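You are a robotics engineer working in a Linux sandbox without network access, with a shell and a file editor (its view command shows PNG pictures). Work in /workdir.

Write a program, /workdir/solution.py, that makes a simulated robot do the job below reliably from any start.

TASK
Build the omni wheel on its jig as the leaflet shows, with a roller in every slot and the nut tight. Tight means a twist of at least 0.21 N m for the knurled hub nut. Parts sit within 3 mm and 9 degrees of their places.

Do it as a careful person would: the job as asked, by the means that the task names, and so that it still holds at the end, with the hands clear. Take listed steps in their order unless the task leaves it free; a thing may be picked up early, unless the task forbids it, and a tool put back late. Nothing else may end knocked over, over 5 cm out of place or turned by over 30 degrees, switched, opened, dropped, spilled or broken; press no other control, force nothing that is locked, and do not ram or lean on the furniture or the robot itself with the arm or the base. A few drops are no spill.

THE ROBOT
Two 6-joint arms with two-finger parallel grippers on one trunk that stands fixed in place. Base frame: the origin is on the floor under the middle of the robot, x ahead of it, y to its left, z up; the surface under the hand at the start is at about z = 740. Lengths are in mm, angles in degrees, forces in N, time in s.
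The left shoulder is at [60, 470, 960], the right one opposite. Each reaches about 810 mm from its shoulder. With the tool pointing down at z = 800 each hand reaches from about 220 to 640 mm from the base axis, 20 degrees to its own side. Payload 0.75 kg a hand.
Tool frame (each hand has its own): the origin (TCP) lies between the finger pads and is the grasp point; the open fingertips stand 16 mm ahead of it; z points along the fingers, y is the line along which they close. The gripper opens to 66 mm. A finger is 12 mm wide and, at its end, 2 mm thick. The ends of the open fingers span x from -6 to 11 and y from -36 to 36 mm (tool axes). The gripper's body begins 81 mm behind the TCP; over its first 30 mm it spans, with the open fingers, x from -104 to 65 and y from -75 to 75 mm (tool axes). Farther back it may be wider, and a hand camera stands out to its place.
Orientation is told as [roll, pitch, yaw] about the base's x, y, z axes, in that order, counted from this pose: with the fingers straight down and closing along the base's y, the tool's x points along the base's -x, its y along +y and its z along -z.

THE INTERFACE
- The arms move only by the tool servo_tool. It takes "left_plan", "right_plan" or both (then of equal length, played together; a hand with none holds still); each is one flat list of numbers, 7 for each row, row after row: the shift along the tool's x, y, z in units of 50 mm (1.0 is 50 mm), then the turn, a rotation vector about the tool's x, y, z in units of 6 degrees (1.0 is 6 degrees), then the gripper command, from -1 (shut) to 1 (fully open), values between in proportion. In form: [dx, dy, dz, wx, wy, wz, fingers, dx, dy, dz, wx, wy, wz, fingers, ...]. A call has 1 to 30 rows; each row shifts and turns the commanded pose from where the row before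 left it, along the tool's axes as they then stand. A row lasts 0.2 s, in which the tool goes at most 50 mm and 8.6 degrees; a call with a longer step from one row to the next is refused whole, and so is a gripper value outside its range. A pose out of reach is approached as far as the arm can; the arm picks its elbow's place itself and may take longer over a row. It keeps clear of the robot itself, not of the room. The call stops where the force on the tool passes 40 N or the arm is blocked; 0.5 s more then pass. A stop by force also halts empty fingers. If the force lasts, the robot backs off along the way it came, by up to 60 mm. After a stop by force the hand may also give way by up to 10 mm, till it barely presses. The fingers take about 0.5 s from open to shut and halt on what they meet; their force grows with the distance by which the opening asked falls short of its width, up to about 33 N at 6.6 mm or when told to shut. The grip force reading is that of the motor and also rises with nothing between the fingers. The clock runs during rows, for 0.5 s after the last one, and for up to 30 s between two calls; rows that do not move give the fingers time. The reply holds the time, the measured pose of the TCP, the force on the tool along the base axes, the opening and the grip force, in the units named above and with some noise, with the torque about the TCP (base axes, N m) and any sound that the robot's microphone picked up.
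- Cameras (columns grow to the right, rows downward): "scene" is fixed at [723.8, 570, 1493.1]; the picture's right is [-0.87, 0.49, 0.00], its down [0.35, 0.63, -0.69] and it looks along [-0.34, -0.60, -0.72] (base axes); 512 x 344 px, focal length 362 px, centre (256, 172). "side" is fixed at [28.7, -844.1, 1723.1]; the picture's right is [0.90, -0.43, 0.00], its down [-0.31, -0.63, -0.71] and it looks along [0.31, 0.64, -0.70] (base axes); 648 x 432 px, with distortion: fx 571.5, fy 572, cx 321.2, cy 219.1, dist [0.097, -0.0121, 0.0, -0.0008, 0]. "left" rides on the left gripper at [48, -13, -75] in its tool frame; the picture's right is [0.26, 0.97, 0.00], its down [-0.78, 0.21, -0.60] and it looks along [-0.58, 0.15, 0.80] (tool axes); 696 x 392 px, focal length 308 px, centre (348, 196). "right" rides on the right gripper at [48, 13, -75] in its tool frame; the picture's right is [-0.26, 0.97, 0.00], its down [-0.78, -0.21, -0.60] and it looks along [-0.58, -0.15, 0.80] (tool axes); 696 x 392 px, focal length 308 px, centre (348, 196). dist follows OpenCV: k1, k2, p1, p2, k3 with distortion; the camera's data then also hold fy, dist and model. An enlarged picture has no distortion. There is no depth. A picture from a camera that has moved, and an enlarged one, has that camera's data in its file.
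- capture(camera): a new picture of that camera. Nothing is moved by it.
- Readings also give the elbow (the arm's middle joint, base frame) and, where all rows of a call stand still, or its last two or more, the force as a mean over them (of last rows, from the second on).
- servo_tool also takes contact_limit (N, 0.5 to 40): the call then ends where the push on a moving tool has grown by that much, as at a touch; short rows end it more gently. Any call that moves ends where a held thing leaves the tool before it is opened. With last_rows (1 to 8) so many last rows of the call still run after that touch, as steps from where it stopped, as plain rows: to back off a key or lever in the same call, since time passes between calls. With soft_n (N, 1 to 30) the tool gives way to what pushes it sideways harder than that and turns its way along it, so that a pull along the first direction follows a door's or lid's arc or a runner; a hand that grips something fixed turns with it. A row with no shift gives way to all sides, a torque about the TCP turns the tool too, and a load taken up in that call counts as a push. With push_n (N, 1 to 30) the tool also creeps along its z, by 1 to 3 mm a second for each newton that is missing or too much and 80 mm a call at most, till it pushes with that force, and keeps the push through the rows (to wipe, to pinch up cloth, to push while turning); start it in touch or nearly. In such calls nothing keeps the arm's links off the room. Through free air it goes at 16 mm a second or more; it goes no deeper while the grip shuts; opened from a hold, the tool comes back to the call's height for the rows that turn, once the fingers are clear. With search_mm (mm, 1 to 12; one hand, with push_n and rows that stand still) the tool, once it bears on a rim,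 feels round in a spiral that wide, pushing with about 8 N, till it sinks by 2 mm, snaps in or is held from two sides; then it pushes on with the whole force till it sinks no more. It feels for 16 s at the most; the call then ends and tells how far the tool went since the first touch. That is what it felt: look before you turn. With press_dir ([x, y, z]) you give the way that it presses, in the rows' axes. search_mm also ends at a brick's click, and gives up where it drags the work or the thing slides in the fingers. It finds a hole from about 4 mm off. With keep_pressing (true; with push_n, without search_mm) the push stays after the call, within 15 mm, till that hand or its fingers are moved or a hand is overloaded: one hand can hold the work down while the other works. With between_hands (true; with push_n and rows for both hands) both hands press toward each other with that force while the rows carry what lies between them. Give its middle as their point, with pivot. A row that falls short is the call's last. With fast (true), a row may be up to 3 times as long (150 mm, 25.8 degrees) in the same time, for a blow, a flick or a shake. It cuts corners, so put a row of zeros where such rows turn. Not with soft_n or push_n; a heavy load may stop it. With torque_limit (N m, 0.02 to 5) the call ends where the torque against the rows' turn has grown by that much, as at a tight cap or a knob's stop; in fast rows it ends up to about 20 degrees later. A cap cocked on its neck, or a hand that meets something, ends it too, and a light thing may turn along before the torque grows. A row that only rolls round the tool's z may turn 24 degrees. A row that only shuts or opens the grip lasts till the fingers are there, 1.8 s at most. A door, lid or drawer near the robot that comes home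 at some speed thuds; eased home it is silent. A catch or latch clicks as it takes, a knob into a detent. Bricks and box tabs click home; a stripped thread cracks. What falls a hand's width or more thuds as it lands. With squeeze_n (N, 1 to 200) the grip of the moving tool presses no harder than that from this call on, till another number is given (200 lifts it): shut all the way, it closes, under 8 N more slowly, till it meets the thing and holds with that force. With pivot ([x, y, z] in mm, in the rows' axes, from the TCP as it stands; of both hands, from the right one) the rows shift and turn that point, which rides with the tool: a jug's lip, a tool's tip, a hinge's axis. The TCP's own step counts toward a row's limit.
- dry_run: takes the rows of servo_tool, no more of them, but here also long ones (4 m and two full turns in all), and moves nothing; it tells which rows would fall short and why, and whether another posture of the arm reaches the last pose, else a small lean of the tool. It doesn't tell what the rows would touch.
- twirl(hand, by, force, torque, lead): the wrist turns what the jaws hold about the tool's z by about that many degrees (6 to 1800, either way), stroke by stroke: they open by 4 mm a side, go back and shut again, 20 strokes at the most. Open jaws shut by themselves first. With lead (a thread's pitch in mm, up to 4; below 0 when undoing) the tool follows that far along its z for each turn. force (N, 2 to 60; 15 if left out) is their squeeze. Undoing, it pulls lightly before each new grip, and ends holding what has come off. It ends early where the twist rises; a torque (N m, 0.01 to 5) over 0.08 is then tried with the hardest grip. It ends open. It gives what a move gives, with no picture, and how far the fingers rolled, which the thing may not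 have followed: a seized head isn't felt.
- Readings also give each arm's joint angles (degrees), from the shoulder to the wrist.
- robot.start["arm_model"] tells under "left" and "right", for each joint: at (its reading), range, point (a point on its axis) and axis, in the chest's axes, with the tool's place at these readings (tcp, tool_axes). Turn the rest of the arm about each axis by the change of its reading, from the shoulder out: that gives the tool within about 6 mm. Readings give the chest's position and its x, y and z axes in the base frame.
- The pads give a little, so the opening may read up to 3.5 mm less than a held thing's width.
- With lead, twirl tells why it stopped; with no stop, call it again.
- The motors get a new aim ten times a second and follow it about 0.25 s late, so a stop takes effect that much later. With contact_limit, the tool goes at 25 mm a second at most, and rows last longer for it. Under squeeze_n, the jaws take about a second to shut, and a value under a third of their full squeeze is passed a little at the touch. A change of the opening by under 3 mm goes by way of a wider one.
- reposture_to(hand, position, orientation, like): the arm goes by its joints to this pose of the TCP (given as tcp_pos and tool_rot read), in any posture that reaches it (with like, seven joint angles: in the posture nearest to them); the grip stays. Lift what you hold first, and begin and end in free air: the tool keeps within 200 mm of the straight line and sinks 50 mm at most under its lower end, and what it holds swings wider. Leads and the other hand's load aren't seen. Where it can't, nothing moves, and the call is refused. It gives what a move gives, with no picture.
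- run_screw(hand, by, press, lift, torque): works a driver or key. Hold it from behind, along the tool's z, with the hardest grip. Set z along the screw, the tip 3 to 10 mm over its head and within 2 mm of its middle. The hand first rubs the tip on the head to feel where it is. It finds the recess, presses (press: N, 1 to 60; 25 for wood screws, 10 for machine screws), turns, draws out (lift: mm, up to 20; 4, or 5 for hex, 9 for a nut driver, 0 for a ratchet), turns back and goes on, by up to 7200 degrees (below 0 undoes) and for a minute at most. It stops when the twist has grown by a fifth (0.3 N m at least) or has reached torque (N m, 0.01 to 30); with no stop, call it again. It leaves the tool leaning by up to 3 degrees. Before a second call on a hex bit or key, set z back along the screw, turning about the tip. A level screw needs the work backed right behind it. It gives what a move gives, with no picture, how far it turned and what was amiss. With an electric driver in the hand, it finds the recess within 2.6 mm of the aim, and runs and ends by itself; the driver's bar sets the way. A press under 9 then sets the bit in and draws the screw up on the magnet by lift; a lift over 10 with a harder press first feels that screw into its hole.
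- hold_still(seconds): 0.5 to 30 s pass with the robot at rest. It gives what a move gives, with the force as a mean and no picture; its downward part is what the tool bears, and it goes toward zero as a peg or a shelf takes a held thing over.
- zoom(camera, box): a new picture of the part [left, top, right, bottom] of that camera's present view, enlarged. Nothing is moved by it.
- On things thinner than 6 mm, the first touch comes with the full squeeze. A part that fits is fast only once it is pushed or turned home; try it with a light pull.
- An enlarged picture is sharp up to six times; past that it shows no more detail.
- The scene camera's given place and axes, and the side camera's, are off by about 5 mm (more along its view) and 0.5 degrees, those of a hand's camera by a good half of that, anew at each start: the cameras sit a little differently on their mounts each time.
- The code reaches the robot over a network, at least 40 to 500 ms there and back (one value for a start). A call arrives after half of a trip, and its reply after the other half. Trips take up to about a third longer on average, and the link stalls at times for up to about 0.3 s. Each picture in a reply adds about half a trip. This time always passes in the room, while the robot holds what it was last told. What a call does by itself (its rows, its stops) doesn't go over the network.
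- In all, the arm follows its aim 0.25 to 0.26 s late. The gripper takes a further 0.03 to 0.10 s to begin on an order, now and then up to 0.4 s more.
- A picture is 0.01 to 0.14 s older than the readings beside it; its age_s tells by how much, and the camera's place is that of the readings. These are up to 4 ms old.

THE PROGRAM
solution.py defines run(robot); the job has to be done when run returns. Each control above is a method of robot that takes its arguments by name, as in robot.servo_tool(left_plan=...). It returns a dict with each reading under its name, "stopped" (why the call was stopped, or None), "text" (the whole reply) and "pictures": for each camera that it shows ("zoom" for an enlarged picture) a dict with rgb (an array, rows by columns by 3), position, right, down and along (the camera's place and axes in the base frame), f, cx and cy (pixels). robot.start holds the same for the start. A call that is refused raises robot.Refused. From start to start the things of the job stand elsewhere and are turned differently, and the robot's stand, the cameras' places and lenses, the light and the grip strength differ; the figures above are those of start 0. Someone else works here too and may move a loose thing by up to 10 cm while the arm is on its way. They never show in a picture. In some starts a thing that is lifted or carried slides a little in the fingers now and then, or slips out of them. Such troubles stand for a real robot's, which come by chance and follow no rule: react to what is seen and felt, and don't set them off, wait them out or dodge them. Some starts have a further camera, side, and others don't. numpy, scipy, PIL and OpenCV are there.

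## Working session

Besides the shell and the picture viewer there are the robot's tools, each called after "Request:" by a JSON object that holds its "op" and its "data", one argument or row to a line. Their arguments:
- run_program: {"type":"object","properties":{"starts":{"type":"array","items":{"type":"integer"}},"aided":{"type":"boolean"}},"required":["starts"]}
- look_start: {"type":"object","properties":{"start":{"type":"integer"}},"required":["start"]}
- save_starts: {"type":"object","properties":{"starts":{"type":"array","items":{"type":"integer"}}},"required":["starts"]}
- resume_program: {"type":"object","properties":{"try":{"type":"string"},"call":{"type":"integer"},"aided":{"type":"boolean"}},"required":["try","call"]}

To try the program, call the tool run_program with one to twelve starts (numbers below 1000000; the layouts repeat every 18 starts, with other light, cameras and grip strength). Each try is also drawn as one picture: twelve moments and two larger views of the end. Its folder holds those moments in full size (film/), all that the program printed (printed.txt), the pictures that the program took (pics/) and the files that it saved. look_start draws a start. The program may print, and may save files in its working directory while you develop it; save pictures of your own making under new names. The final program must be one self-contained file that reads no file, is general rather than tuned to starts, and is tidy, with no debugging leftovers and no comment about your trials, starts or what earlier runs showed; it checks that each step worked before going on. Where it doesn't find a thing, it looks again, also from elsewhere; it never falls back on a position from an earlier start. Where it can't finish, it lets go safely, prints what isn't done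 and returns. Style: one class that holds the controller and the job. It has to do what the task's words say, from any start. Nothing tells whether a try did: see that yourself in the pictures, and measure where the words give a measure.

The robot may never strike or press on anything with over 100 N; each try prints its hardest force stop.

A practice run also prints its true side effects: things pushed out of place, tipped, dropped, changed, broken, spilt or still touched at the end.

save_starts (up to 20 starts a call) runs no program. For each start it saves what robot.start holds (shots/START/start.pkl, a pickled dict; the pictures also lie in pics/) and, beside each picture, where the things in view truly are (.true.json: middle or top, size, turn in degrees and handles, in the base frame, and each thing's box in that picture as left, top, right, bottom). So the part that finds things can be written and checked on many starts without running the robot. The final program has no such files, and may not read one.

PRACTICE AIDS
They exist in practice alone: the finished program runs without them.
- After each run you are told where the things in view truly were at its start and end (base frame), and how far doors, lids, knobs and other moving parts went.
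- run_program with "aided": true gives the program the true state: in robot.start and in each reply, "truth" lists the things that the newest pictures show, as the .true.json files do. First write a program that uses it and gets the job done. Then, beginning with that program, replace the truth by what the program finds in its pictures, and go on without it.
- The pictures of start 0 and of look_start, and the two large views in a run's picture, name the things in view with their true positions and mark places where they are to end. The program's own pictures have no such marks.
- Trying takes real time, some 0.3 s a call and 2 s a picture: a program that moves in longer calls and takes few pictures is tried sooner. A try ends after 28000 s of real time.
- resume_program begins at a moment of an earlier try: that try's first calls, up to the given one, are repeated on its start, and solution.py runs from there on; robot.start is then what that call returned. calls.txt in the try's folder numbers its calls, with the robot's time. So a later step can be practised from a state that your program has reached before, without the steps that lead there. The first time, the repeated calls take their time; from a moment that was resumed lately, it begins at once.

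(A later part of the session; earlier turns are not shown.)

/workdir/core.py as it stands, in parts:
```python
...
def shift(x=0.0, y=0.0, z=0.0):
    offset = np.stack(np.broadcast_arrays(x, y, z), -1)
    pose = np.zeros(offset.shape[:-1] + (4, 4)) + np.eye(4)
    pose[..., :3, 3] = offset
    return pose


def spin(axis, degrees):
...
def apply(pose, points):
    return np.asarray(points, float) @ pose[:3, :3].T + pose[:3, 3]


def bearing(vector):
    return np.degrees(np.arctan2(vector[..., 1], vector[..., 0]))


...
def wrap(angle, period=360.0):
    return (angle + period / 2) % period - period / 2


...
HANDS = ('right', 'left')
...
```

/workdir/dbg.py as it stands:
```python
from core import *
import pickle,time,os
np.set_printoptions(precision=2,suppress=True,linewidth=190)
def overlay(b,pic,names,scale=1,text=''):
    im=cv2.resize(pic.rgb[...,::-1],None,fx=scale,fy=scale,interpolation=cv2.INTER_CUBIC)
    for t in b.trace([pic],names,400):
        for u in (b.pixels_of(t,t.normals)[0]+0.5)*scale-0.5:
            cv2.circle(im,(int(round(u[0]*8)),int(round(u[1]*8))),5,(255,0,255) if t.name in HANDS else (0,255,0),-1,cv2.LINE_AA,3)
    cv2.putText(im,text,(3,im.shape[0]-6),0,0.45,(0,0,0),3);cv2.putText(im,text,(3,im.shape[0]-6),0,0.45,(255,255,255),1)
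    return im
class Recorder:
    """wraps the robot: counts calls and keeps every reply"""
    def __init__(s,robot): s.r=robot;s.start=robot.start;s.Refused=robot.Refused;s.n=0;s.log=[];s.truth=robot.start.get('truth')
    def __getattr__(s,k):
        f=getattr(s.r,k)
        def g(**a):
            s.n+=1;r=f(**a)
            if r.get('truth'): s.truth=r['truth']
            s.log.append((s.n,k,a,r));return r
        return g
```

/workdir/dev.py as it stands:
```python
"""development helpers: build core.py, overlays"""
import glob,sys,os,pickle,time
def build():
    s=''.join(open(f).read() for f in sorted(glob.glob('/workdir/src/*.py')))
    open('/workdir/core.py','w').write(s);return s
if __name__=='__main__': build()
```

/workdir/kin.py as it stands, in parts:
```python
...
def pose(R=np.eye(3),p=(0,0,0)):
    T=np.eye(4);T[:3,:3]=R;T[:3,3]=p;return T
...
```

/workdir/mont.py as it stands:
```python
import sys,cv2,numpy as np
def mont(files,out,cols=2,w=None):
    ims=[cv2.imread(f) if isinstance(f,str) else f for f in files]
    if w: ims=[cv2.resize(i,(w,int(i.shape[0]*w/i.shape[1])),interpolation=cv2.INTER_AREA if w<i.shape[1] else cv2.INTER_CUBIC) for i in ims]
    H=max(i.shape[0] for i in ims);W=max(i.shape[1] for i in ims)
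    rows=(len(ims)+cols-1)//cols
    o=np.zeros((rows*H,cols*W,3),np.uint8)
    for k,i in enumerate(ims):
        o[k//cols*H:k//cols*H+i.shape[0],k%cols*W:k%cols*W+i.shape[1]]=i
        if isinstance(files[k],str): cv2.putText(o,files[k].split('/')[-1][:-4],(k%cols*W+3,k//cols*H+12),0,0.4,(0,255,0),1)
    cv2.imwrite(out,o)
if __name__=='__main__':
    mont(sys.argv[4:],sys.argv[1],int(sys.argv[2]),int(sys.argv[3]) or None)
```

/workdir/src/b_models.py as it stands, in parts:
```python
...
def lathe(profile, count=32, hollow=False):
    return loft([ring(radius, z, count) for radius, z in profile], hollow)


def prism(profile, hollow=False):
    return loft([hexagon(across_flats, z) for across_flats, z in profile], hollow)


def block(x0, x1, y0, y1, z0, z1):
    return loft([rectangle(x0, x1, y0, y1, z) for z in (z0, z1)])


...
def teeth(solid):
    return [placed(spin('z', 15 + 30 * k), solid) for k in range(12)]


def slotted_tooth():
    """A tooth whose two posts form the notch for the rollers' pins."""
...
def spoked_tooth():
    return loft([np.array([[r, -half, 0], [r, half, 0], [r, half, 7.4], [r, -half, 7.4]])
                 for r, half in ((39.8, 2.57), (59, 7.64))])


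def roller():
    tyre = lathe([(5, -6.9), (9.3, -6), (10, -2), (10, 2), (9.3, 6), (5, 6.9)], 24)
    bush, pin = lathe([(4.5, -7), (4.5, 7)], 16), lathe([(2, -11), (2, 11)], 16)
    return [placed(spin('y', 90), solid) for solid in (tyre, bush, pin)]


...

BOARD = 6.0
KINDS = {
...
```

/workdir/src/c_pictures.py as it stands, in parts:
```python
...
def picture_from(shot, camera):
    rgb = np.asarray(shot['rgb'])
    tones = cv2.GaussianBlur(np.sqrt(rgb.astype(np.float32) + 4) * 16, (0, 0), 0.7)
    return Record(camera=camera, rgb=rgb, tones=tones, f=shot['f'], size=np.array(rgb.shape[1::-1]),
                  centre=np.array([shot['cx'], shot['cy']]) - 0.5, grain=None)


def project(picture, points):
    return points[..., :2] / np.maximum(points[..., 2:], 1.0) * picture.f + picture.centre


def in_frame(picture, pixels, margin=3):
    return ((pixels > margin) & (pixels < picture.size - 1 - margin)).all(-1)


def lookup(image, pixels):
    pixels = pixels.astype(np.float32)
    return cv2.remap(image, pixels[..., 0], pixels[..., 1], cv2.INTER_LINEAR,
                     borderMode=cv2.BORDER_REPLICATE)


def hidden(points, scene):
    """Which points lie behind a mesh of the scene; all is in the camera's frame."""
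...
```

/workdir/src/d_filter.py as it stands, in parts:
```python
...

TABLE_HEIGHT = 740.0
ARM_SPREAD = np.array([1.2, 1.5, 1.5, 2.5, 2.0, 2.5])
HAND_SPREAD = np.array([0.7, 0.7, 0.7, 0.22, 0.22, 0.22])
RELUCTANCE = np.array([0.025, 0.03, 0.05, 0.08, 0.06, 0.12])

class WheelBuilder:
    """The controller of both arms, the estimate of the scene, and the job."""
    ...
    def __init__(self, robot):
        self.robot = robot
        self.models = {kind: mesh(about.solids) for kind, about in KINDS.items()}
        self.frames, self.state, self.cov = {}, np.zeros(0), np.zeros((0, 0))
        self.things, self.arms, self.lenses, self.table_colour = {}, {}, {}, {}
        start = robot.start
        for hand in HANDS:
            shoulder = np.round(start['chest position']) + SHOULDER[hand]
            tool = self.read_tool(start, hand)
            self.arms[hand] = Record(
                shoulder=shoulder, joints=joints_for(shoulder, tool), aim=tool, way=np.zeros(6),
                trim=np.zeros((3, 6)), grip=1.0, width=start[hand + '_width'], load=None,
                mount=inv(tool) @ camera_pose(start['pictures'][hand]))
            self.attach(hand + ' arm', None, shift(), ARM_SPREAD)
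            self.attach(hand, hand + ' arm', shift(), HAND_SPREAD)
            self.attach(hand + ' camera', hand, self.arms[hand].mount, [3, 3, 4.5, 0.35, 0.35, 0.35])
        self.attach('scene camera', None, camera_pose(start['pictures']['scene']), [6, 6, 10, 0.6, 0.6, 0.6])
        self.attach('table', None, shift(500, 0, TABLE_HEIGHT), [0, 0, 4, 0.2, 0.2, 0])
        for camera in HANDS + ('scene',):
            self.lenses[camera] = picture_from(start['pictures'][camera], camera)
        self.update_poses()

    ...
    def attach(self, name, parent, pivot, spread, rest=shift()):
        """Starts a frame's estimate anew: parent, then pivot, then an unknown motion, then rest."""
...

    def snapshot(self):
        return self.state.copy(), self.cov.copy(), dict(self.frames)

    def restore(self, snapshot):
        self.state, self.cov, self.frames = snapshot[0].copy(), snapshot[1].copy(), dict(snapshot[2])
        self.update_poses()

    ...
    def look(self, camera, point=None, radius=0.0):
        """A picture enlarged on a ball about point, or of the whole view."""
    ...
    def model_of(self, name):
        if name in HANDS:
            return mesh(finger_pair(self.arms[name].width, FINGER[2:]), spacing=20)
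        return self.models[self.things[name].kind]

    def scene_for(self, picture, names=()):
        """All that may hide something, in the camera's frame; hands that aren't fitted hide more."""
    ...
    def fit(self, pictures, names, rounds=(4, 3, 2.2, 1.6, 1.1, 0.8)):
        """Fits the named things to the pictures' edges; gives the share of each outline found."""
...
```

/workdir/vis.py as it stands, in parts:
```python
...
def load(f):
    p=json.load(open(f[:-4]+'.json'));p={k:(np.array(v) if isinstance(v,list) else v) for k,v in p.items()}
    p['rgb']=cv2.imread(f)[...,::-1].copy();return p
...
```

View /workdir/v/a.png

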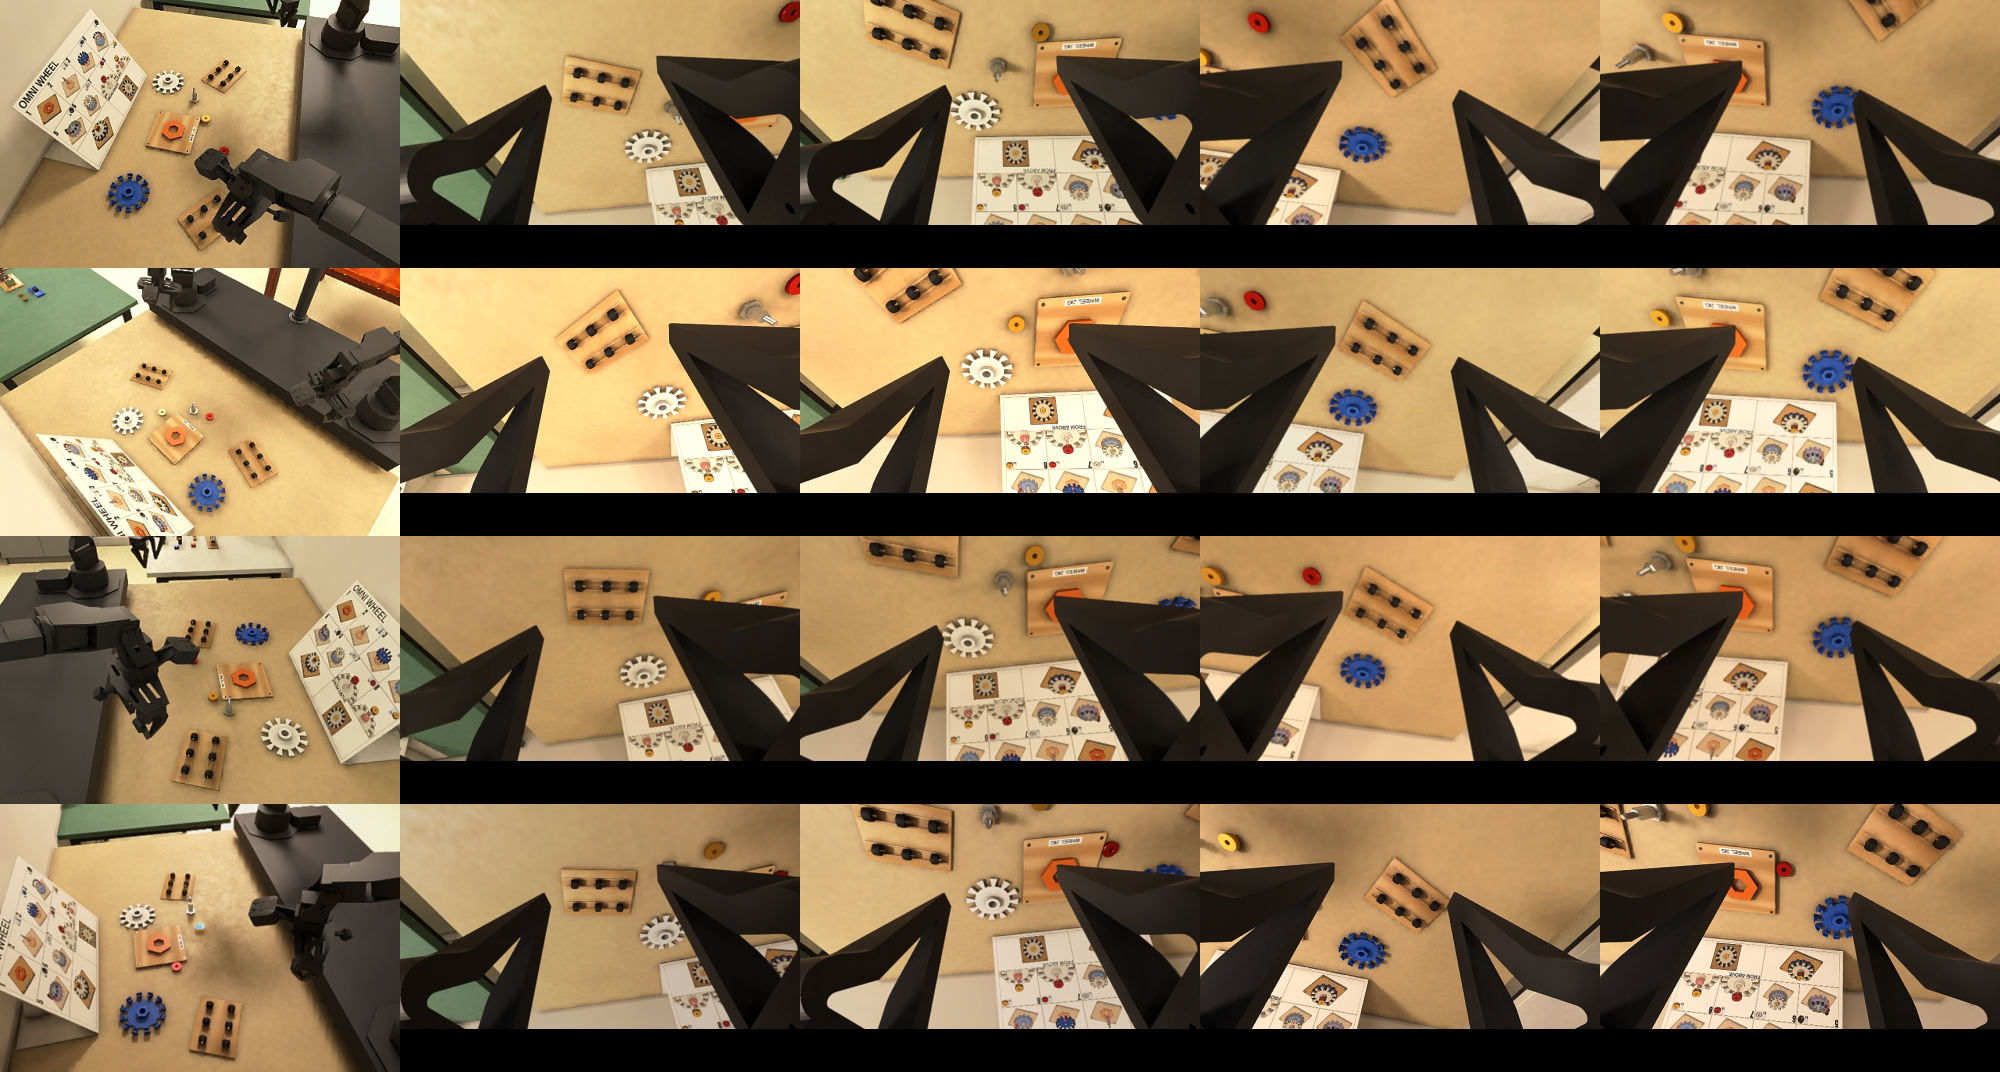

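```bash
cd /workdir && python3 - <<'EOF'
import re
s=open('src/b_models.py').read()
i=s.index('BOARD = 6.0')
s=s[:i]+'''def kind(solids, period, radius, height, colour):
    """A kind of part: its shape and turn of symmetry, and how it looks from afar on the table.

    colour holds the ranges of log red/green, log blue/green and log brightness against the table's.
    """
    return Record(solids=solids, period=period, radius=radius, height=height, colour=np.array(colour))


BOARD = 6.0
KINDS = {
    'jig': kind([block(-75, 75, -75, 75, 0, BOARD),
                 prism([(68, BOARD), (68, 15.6), (30.9, 15.6), (28.7, 13.8), (28.7, BOARD)], hollow=True)],
                180, 36, 15, [(0.25, 9), (-9, -0.05), (-0.9, 9)]),
    'slotted plate': kind([lathe([(40, 0), (40, 4)], 48), *teeth(slotted_tooth()),
                           prism([(29.2, 4), (29.2, 16), (16.75, 16), (16.75, 4)], hollow=True)],
                          60, 52, 8, [(-9, -0.2), (0.6, 9), (-9, 9)]),
    'spoked plate': kind([lathe([(40, 3.3), (40, 7.4)], 48), *teeth(spoked_tooth()),
                          lathe([(16, 7.4), (16, 19.5), (9.9, 19.5), (9.9, 7.4)], hollow=True)],
                         30, 48, 8, [(-9, 0.02), (0.12, 0.7), (-0.3, 9)]),
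    'hub': kind([prism([(28, 0), (28, 9.4)]), prism([(16, 9.4), (16, 40.7), (10.3, 45.5)]),
                 lathe([(3.9, 45.5), (3.9, 65.8), (3, 66.5)], 20)],
                60, 15, 9, [(-9, 0.04), (0.08, 0.7), (-1.2, 9)]),
    'collar': kind([lathe([(15, 0), (15, 7.5), (14.5, 8), (5, 8), (4.5, 7.5), (4.5, 0)], hollow=True)],
                   0, 15, 6, [(0.6, 9), (-0.1, 9), (-9, 9)]),
    'nut': kind([lathe([(15, 0), (15, 10), (4.4, 10), (4.4, 0)], hollow=True)],
                0, 15, 8, [(-0.1, 0.45), (-9, -0.3), (-9, 9)]),
    'roller': kind(roller(), 180, 9, 16, [(-9, 0.3), (-9, 0.7), (-9, -0.8)]),
}
'''
open('src/b_models.py','w').write(s)

s=open('src/c_pictures.py').read()
s=s.replace('''    tones = cv2.GaussianBlur(np.sqrt(rgb.astype(np.float32) + 4) * 16, (0, 0), 0.7)
    return Record(camera=camera, rgb=rgb, tones=tones, f=shot['f'], size=np.array(rgb.shape[1::-1]),
                  centre=np.array([shot['cx'], shot['cy']]) - 0.5, grain=None)''','''    tones = cv2.GaussianBlur(np.sqrt(rgb.astype(np.float32) + 4) * 16, (0, 0), 0.7)
    colours = 2 * np.log(tones) @ np.float32([[1, 0, 1 / 3], [-1, -1, 1 / 3], [0, 1, 1 / 3]])
    return Record(camera=camera, rgb=rgb, tones=tones, colours=colours, grain=None, f=shot['f'],
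                  size=np.array(rgb.shape[1::-1]), centre=np.array([shot['cx'], shot['cy']]) - 0.5)''')
s+='''

def likeness(colours, ranges):
    """How well colours lie within the ranges, from 0 to 1."""
    inside = np.minimum(colours - ranges[:, 0], ranges[:, 1] - colours) / [0.08, 0.08, 0.3]
    return np.clip(inside.min(-1) + 0.5, 0, 1).astype(np.float32)


def blobs(image, radius, least):
    """Rows and columns of the round patches in an image, the clearest first."""
    offsets = np.arange(-int(1.9 * radius), int(1.9 * radius) + 1)
    distance = np.hypot(*np.meshgrid(offsets, offsets)) / radius
    inner, outer = distance < 0.9, (distance > 1.4) & (distance < 1.9)
    score = cv2.filter2D(image, -1, inner / inner.sum() - outer / outer.sum())
    peaks = np.argwhere((score > least) & (score == cv2.dilate(score, (distance < 1.5).astype(np.uint8))))
    return peaks[np.argsort(-score[tuple(peaks.T)])]
'''
open('src/c_pictures.py','w').write(s)

s=open('src/d_filter.py').read()
s=s.replace("self.attach('table', None, shift(500, 0, TABLE_HEIGHT), [0, 0, 4, 0.2, 0.2, 0])","self.attach('table', None, shift(500, 0, TABLE_HEIGHT), [0, 0, 4, 0.2, 0.2, 0], rest=shift(x=-500))")
open('src/d_filter.py','w').write(s)
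EOF
cat > t4.py <<'EOF'
from dbg import *
from mont import mont
class Replay:
    def __init__(s,st,log): s.start=st;s.z=[(a,r) for n,k,a,r in log if k=='zoom']
    def zoom(s,camera,box): a,r=s.z.pop(0);assert a['camera']==camera;s.truth=r['truth'];return r
ims=[]
for s in (18,20,23,27):
    st,log=pickle.load(open(f'runs/010_start{s}/log.pkl','rb'))[:2]
    R=Replay(st,log);b=WheelBuilder(R)
    for k,cam in enumerate(['scene']+['right']*4+['left']*4):
        p=b.look(cam)
        if k not in (0,3,7): continue
        view=inv(b.pose[cam+' camera'])@b.pose['table']
        g=np.stack(np.meshgrid(np.arange(300,700,4.),np.arange(-400,400,4.),[0]),-1)[:,:,0]
        px=project(p,apply(view,g));c=lookup(p.colours,px)[in_frame(p,px)]
        c=c[c[:,2]>np.percentile(c[:,2],80)-0.6];t=np.median(c,0);print(s,cam,t)
        o=np.zeros(p.rgb.shape)
        for kind,col in dict(zip(KINDS,[(0,128,255),(255,0,0),(255,255,255),(0,200,0),(0,0,255),(0,255,255),(128,0,128)])).items():
            o=np.maximum(o,likeness(p.colours-t,KINDS[kind].colour)[...,None]*col)
        ims+=[p.rgb[...,::-1],o.astype(np.uint8)]
mont(ims,'v/a.png',6,330)
EOF
python3 dev.py && python3 t4.py
```

```text
18 scene [ 0.21 -0.42 10.59]
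18 right [ 0.2  -0.43 10.62]
18 left [ 0.25 -0.44 10.54]
20 scene [ 0.16 -0.41 10.78]
20 right [ 0.22 -0.44 10.79]
20 left [ 0.2  -0.43 10.7 ]
23 scene [ 0.21 -0.42 10.52]
23 right [ 0.25 -0.45 10.5 ]
23 left [ 0.28 -0.46 10.51]
27 scene [ 0.22 -0.37 10.57]
27 right [ 0.23 -0.38 10.55]
27 left [ 0.26 -0.4  10.52]
```

View /workdir/v/a.png

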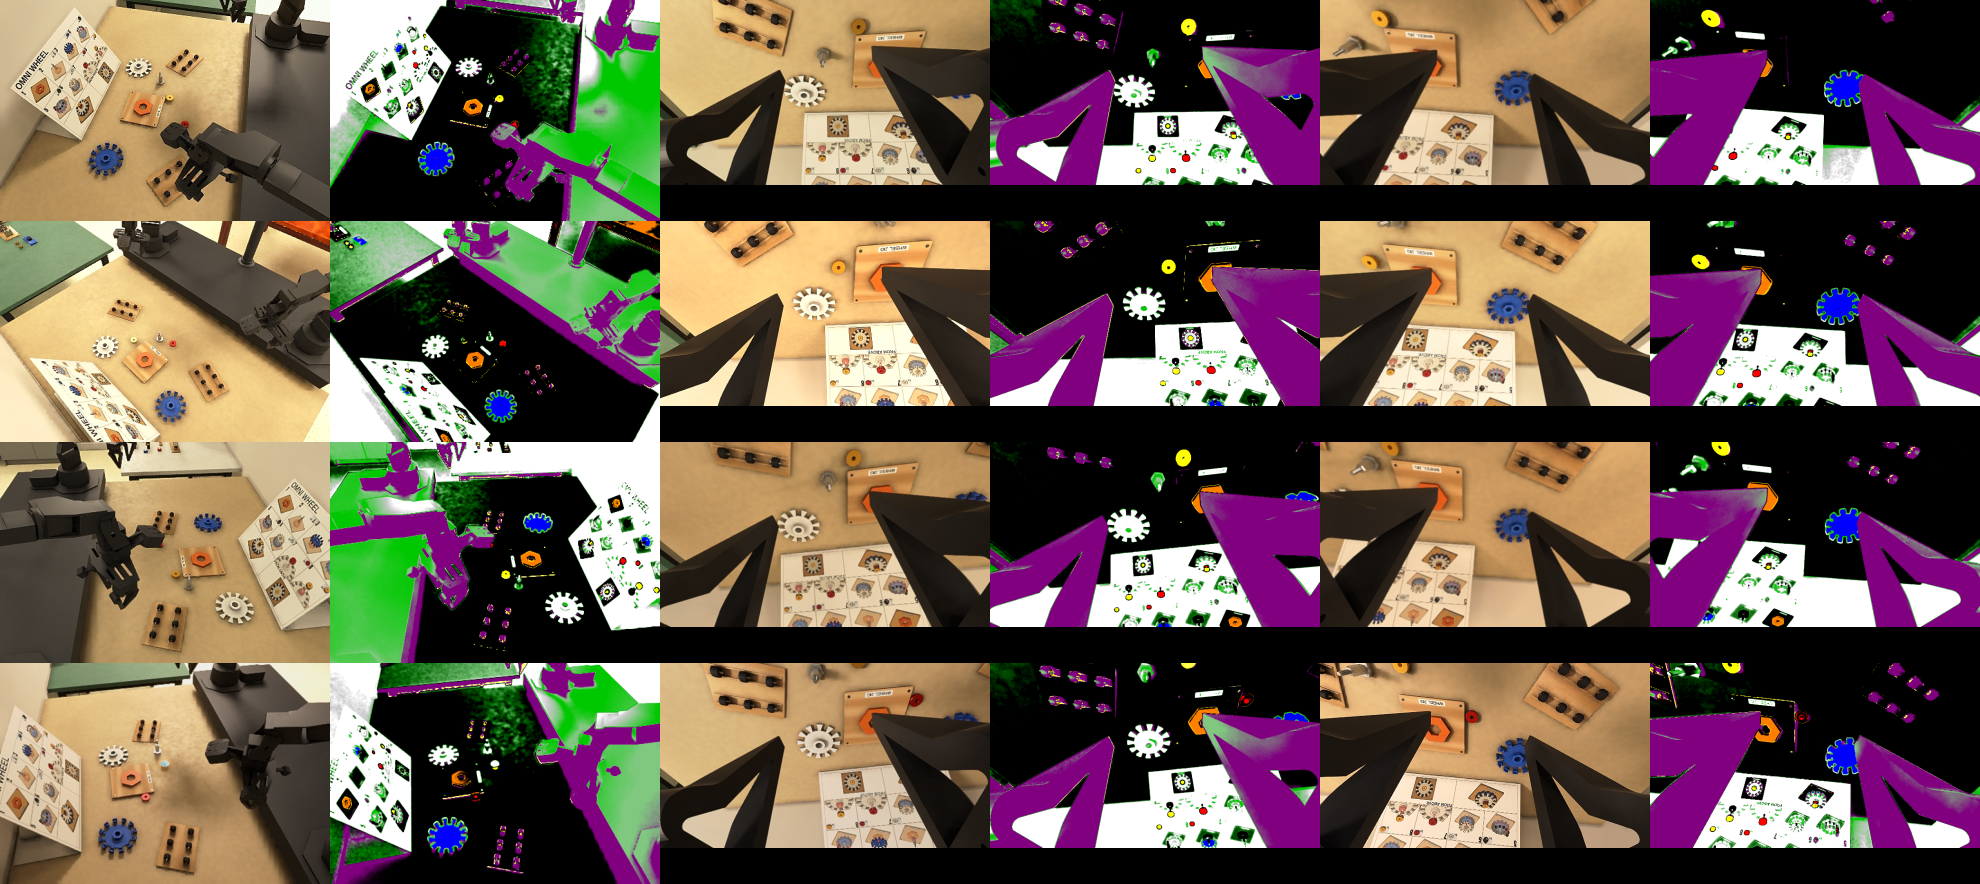

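```bash
cd /workdir && python3 - <<'EOF'
s=open('src/b_models.py').read()
s=s.replace("0, 15, 6, [(0.6, 9), (-0.1, 9), (-9, 9)])","0, 15, 6, [(0.55, 9), (-0.3, 9), (-9, 9)])")
s+='''BARE_TABLE = np.array([(-0.2, 0.3), (-0.35, 0.16), (-1.0, 9)])
ROLLERS = [f'roller {k + 1}' for k in range(12)]
NAMES = {kind: ROLLERS if kind == 'roller' else [kind] for kind in KINDS}
'''
open('src/b_models.py','w').write(s)
s=open('src/c_pictures.py').read()
i=s.index('def blobs')
s=s[:i]+'''def blobs(image, background, radius):
    """Rows and columns of the round patches of image that lie on background, the clearest first."""
    offsets = np.arange(-int(1.9 * radius), int(1.9 * radius) + 1)
    distance = np.hypot(*np.meshgrid(offsets, offsets)) / radius
    inner, outer = distance < 0.9, (distance > 1.4) & (distance < 1.9)
    score = cv2.filter2D(image, -1, inner / inner.sum()) * cv2.filter2D(background, -1, outer / outer.sum())
    peaks = np.argwhere((score > 0.25) & (score == cv2.dilate(score, (distance < 1.5).astype(np.uint8))))
    return peaks[np.argsort(-score[tuple(peaks.T)])]
'''
open('src/c_pictures.py','w').write(s)
s=open('src/d_filter.py').read()
s=s.replace('''        for camera in HANDS + ('scene',):
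            self.lenses''','''        for name in sum(NAMES.values(), []):
            self.attach(name, 'table', shift(), np.zeros(6))
        for camera in HANDS + ('scene',):
            self.lenses''')
s=s.replace('''        return self.state.copy(), self.cov.copy(), dict(self.frames)
''','''        return self.state, self.cov, self.frames, self.things
''').replace('''    def snapshot(self):
        return self.state, self.cov, self.frames, self.things
''','''    def snapshot(self):
        return [part.copy() for part in (self.state, self.cov, self.frames, self.things)]
''').replace('''        self.state, self.cov, self.frames = snapshot[0].copy(), snapshot[1].copy(), dict(snapshot[2])
''','''        self.state, self.cov, self.frames, self.things = [part.copy() for part in snapshot]
''').replace("self.models[self.things[name].kind]","self.models[self.things[name]]")
s=s.replace("TABLE_HEIGHT = 740.0\n","TABLE_HEIGHT = 740.0\nGRID = 2.0\nTABLE_GRID = np.stack(np.meshgrid(np.arange(220, 760, GRID), np.arange(-520, 520, GRID), [0]), -1)[:, :, 0]\n")
s+='''
    # --------------------------------------------------------------------------------- finding

    def on_table(self, name):
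        return inv(self.pose['table']) @ self.pose[name]

    def is_loose(self, name):
        return name != 'jig' and self.frames[name].parent == 'table'

    def table_view(self, picture, height):
        """The picture's colours as seen from above, and where it has any."""
        view = inv(self.pose[picture.camera + ' camera']) @ self.pose['table']
        pixels = project(picture, apply(view, TABLE_GRID + [0, 0, height]))
        return lookup(picture.colours, pixels), in_frame(picture, pixels)

    def learn_table_colour(self, picture):
        colours, seen = self.table_view(picture, 0)
        colours = colours[seen & (np.abs(TABLE_GRID - [500, 0, 0]) < [200, 400, 1]).all(-1)]
        self.table_colour[picture.camera] = np.median(colours[colours[:, 2] > np.percentile(colours[:, 2], 80) - 0.6], 0)

    def spots(self, picture, kind):
        """Places that have a kind's colour, with bare table round them and no known thing on them."""
        about = KINDS[kind]
        colours, seen = self.table_view(picture, about.height)
        colours = colours - self.table_colour[picture.camera]
        peaks = blobs(likeness(colours, about.colour) * seen, likeness(colours, BARE_TABLE) * seen, about.radius / GRID)
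        return [spot for spot in TABLE_GRID[tuple(peaks.T)]
                if all(norm((self.on_table(name)[:3, 3] - spot)[:2]) > KINDS[known].radius + about.radius - 6
                       for name, known in self.things.items() if self.frames[name].parent not in HANDS)]

    def shows(self, picture, name):
        """How much of a thing should be in view, and how much of that has its colour."""
        model, pose = self.model_of(name), inv(self.pose[picture.camera + ' camera']) @ self.pose[name]
        points = apply(pose, model.skin[:400])
        points = points[~hidden(points, [(model, pose)])]
        seen = in_frame(picture, project(picture, points))
        if seen.any():
            seen[seen] = ~hidden(points[seen], self.scene_for(picture))
        if not seen.any():
            return 0.0, 0.0
        colours = lookup(picture.colours, project(picture, points[None, seen])) - self.table_colour[picture.camera]
        return seen.mean(), likeness(colours, KINDS[self.things[name]].colour).mean()

    def best_fit(self, pictures, name, parent, poses, spread, others=()):
        """Fits a thing from each of the poses in turn, keeps the best fit and gives its share."""
        before, fits = self.snapshot(), []
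        for pose in poses:
            self.restore(before)
            self.attach(name, parent, pose, spread)
            fits.append((self.fit(pictures, [*others, name])[name], self.snapshot()))
        share, best = max(fits, key=lambda fit: fit[0])
        self.restore(best)
        return share

    def recognise(self, picture, name, kind, spot):
        """Adds a thing to the known ones if its model fits the picture at that spot."""
        before, period = self.snapshot(), KINDS[kind].period
        self.things[name] = kind
        yaws = np.arange(0, max(period, 1), 45 if kind == 'roller' else 15)
        height, rise = (ROLLER_HEIGHT, 2) if kind == 'roller' else (0, 0)
        poses = shift(*spot[:2], height) @ spin('z', yaws)
        share = self.best_fit([picture], name, 'table', poses, [6, 6, rise, 0, 0, period / len(yaws)])
        seen, coloured = self.shows(picture, name)
        self.trace_log = (name, spot, share, seen, coloured)
        if share > 0.55 and seen > 0.7 and (coloured > 0.4 or kind == 'jig'):
            return True
        self.restore(before)
        return False

    def review(self, picture):
        """Brings the estimate in line with a wide picture: what has gone is dropped, what is new is added."""
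        self.learn_table_colour(picture)
        seen = {name: self.shows(picture, name)[0] for name in self.things}
        names = sorted((name for name in seen if seen[name] > 0.3), key=lambda name: -self.model_of(name).radius)
        fingers = [picture.camera] if picture.camera in HANDS else []
        before = self.snapshot()
        shares = self.fit([picture], fingers + names)
        doubtful = [name for name in names if shares[name] < 0.45]
        if doubtful:
            gone = [name for name in doubtful if self.is_loose(name) and self.has_gone(picture, name)]
            self.restore(before)
            for name in gone:
                del self.things[name]
            self.fit([picture], fingers + [name for name in names if name not in doubtful])
        for kind in KINDS:
            for spot in self.spots(picture, kind)[:2 + len(NAMES[kind])] if self.missing(kind) else ():
                if self.missing(kind):
                    self.recognise(picture, self.missing(kind)[0], kind, spot)
        return shares

    def has_gone(self, picture, name):
        seen, coloured = self.shows(picture, name)
        return seen > 0.7 and coloured < 0.3

    def missing(self, kind):
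        return [name for name in NAMES[kind] if name not in self.things]
'''
s=s.replace("GRID = 2.0\n","ROLLER_HEIGHT = 16.0\nGRID = 2.0\n",1)
open('src/d_filter.py','w').write(s)
EOF
cat > t4.py <<'EOF'
from dbg import *
from mont import mont
import sys
class Replay:
    def __init__(s,st,log): s.start=st;s.z=[(a,r) for n,k,a,r in log if k=='zoom']
    def zoom(s,camera,box): a,r=s.z.pop(0);assert a['camera']==camera;s.truth=r['truth'];return r
class B(WheelBuilder):
    def recognise(s,*a):
        r=super().recognise(*a);n,sp,*v=s.trace_log;print('   ',r,n,sp[:2],np.array(v));return r
ims=[]
for s in map(int,sys.argv[1:]):
    st,log=pickle.load(open(f'runs/010_start{s}/log.pkl','rb'))[:2]
    R=Replay(st,log);b=B(R)
    for k,cam in enumerate(['scene']+['right']*4+['left']*4):
        p=b.look(cam)
        if cam=='scene': continue
        t=time.time();sh=b.review(p);print(s,cam,round(time.time()-t,1),{k[:3]+k[-2:]:round(v,2) for k,v in sh.items()})
        ims.append(overlay(b,p,[cam]+list(b.things)))
    for n in b.things:
        P=b.pose[n];t=min(R.truth,key=lambda t:norm(np.array(t['centre'][:2])-P[:2,3]))
        print(n,P[:3,3],round(bearing(P[:2,0])),t['name'],P[:2,3]-t['centre'][:2],round(wrap(bearing(P[:2,0])-t['yaw'],KINDS[b.things[n]].period or 1)))
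    print([b.state[b.frames[n].at] for n in ('right arm','left arm','table')])
mont(ims,'v/a.png',3,660)
EOF
python3 dev.py && python3 t4.py 18
```

```text
    True spoked plate [ 668. -208.] [0.86 1.   0.84]
    False hub [ 758. -206.] [0.52 1.   0.66]
    False hub [ 282. -458.] [0.02 1.   0.75]
    False hub [ 270. -496.] [0.14 0.85 0.91]
    True collar [404.  40.] [0.89 0.79 0.71]
    True roller 1 [ 454. -236.] [0.83 1.   0.91]
    True roller 2 [ 504. -260.] [0.77 1.   0.84]
    True roller 3 [ 482. -302.] [0.93 1.   0.75]
    True roller 4 [ 434. -276.] [0.91 1.   0.79]
    True roller 5 [ 462. -342.] [0.97 1.   0.79]
    True roller 6 [ 412. -318.] [0.97 1.   0.85]
    False roller 7 [ 640. -520.] [0.   0.04 0.33]
    False roller 7 [ 424. -166.] [0.33 0.26 0.21]
    False roller 7 [ 428. -398.] [0.23 0.08 1.  ]
    False roller 7 [758.  94.] [0. 0. 0.]
    False roller 7 [ 514. -520.] [0. 0. 0.]
    False roller 7 [ 448. -398.] [0.   0.19 0.35]
    False roller 7 [ 446. -166.] [0.   0.25 0.12]
    False roller 7 [758. 120.] [0. 0. 0.]
18 right 8.0 {'right': np.float64(0.54)}
    False hub [ 758. -216.] [0.48 1.   0.8 ]
    False hub [ 758. -176.] [0.47 1.   0.81]
    False hub [ 344. -520.] [0.01 1.   0.69]
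    True nut [484. -68.] [0.98 1.   0.95]
    False roller 7 [ 624. -520.] [0.   0.12 0.03]
    False roller 7 [ 494. -216.] [0.43 0.7  0.01]
    False roller 7 [ 494. -450.] [0.13 0.16 0.38]
    False roller 7 [ 516. -216.] [0.23 0.25 0.03]
    False roller 7 [ 516. -450.] [0.23 0.09 0.27]
    False roller 7 [672. -44.] [0. 0. 0.]
    False roller 7 [676.   2.] [0. 0. 0.]
    False roller 7 [536. -80.] [0. 0. 0.]
    False roller 7 [674. -22.] [0. 0. 0.]
    False roller 7 [ 502. -490.] [0.   0.06 0.  ]
    False roller 7 [ 518. -138.] [0.   0.01 0.  ]
    False roller 7 [ 498. -474.] [0.  0.2 0. ]
    False roller 7 [ 524. -118.] [0. 0. 0.]
    False roller 7 [546. -48.] [0. 0. 0.]
18 right 7.3 {'right': np.float64(0.58), 'spote': np.float64(0.91), 'rol 1': np.float64(0.56), 'rol 2': np.float64(0.77), 'rol 3': np.float64(0.82), 'rol 4': np.float64(0.71), 'rol 5': np.float64(0.88), 'rol 6': np.float64(0.78)}
    True hub [ 536. -150.] [0.84 1.   0.63]
    False roller 7 [528. -28.] [0.27 0.09 0.07]
    False roller 7 [ 576. -266.] [0.27 0.15 0.53]
    False roller 7 [758. 232.] [0. 0. 0.]
    False roller 7 [ 758. -400.] [0. 0. 0.]
    False roller 7 [616.  14.] [0.   0.08 0.  ]
    False roller 7 [684. 182.] [0. 0. 0.]
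    False roller 7 [552. 190.] [0. 0. 0.]
    False roller 7 [538.  72.] [0. 0. 0.]
    False roller 7 [550. 174.] [0. 0. 0.]
    False roller 7 [654.  34.] [0.   0.14 0.  ]
    False roller 7 [ 586. -292.] [0.  0.1 0. ]
    False roller 7 [534.  52.] [0.3  0.73 0.  ]
    False roller 7 [ 594. -310.] [0.   0.06 0.  ]
    False roller 7 [ 732. -382.] [0. 0. 0.]
18 right 7.6 {'right': np.float64(0.58), 'spote': np.float64(0.68), 'nutut': np.float64(0.53), 'rol 1': np.float64(0.71), 'rol 2': np.float64(0.73), 'rol 3': np.float64(0.56), 'rol 4': np.float64(0.58), 'rol 5': np.float64(0.64), 'rol 6': np.float64(0.3)}
    True jig [580.  -2.] [0.84 0.71 0.26]
    False roller 7 [370. -28.] [0.3  0.05 0.08]
    False roller 7 [ 374. -268.] [0.33 0.11 0.44]
    False roller 7 [ 476. -294.] [0.53 1.   0.52]
    False roller 7 [ 426. -270.] [0.43 0.86 0.48]
    False roller 7 [ 538. -520.] [0. 0. 0.]
    False roller 7 [ 396. -268.] [0.23 0.09 0.7 ]
    False roller 7 [390. -30.] [0.2  0.17 0.07]
    False roller 7 [550. 196.] [0. 0. 0.]
    False roller 7 [550. 194.] [0. 0. 0.]
    False roller 7 [548. 162.] [0. 0. 0.]
    False roller 7 [544. 138.] [0. 0. 0.]
    False roller 7 [ 380. -302.] [0.   0.15 0.  ]
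    False roller 7 [626.  56.] [0. 0. 0.]
    False roller 7 [426. 166.] [0. 0. 0.]
18 right 6.9 {'right': np.float64(0.61), 'spote': np.float64(0.84), 'hubub': np.float64(0.89), 'nutut': np.float64(0.97), 'rol 1': np.float64(0.53), 'rol 2': np.float64(0.73), 'rol 3': np.float64(0.37), 'rol 4': np.float64(0.37)}
    True slotted plate [644. 252.] [0.76 1.   0.86]
    True roller 7 [442. 286.] [0.77 1.   0.83]
    True roller 8 [396. 320.] [0.73 1.   0.91]
    True roller 9 [382. 210.] [0.86 1.   0.88]
    True roller 10 [368. 282.] [0.83 1.   0.83]
    True roller 11 [410. 250.] [0.78 1.   0.79]
    True roller 12 [336. 246.] [0.81 1.   0.83]
18 left 2.7 {'lefft': np.float64(0.61), 'colar': np.float64(0.89)}
18 left 0.3 {'lefft': np.float64(0.61), 'slote': np.float64(0.71), 'rol 7': np.float64(0.82), 'rol 8': np.float64(0.75), 'rol11': np.float64(0.51)}
18 left 0.5 {'lefft': np.float64(0.56), 'jigig': np.float64(0.76), 'slote': np.float64(0.75), 'hubub': np.float64(0.31), 'nutut': np.float64(0.25), 'rol 7': np.float64(0.82)}
18 left 0.4 {'lefft': np.float64(0.59), 'jigig': np.float64(0.72), 'slote': np.float64(0.73), 'colar': np.float64(0.71), 'rol 7': np.float64(0.7), 'rol 9': np.float64(0.7), 'rol10': np.float64(0.63), 'rol11': np.float64(0.57), 'rol12': np.float64(0.8)}
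spoked plate [ 654.5  -212.92  738.02] 15 spoked plate [6.5  2.08] -1
collar [392.74  41.14 736.5 ] 0 clamp collar [5.74 3.14] 0
roller 1 [ 448.75 -237.88  752.23] 74 rubber roller [3.75 3.12] 10
roller 2 [ 499.53 -262.84  752.74] 68 rubber roller [4.53 3.16] 4
roller 3 [ 478.48 -306.21  752.96] 65 rubber roller [4.48 2.79] 1
roller 4 [ 427.4  -281.4   752.08] 66 rubber roller [3.4 3.6] 2
roller 5 [ 457.07 -349.19  752.75] 61 rubber roller [3.07 2.81] -3
roller 6 [ 404.23 -323.3   753.76] 59 rubber roller [1.23 4.7 ] -5
nut [478.26 -67.49 737.03] 0 hexagon hub [-51.74  83.51] 0
hub [ 534.09 -148.15  737.39] -1 hexagon hub [4.09 2.85] 0
jig [573.52   4.54 737.37] 90 hexagon hub [ 43.52 155.54] -29
slotted plate [637.05 248.41 737.32] 34 slotted plate [5.05 9.41] 1
roller 7 [439.05 284.6  751.4 ] 53 rubber roller [2.05 6.6 ] 3
roller 8 [394.9  319.95 751.57] 42 rubber roller [1.9  5.95] -8
roller 9 [378.37 209.13 751.79] 52 rubber roller [3.37 5.13] 2
roller 10 [364.69 282.18 751.77] 48 rubber roller [1.69 5.18] -2
roller 11 [408.78 247.49 752.1 ] 73 rubber roller [2.78 6.49] 23
roller 12 [334.08 244.53 751.67] 50 rubber roller [2.08 4.53] 0
[array([ 0.02,  1.34, -1.21, -0.56,  1.69, -0.9 ]), array([ 1.08, -0.08,  0.47,  0.01,  0.93,  0.49]), array([-0.  , -0.  , -2.96, -0.08, -0.26, -0.  ])]
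```

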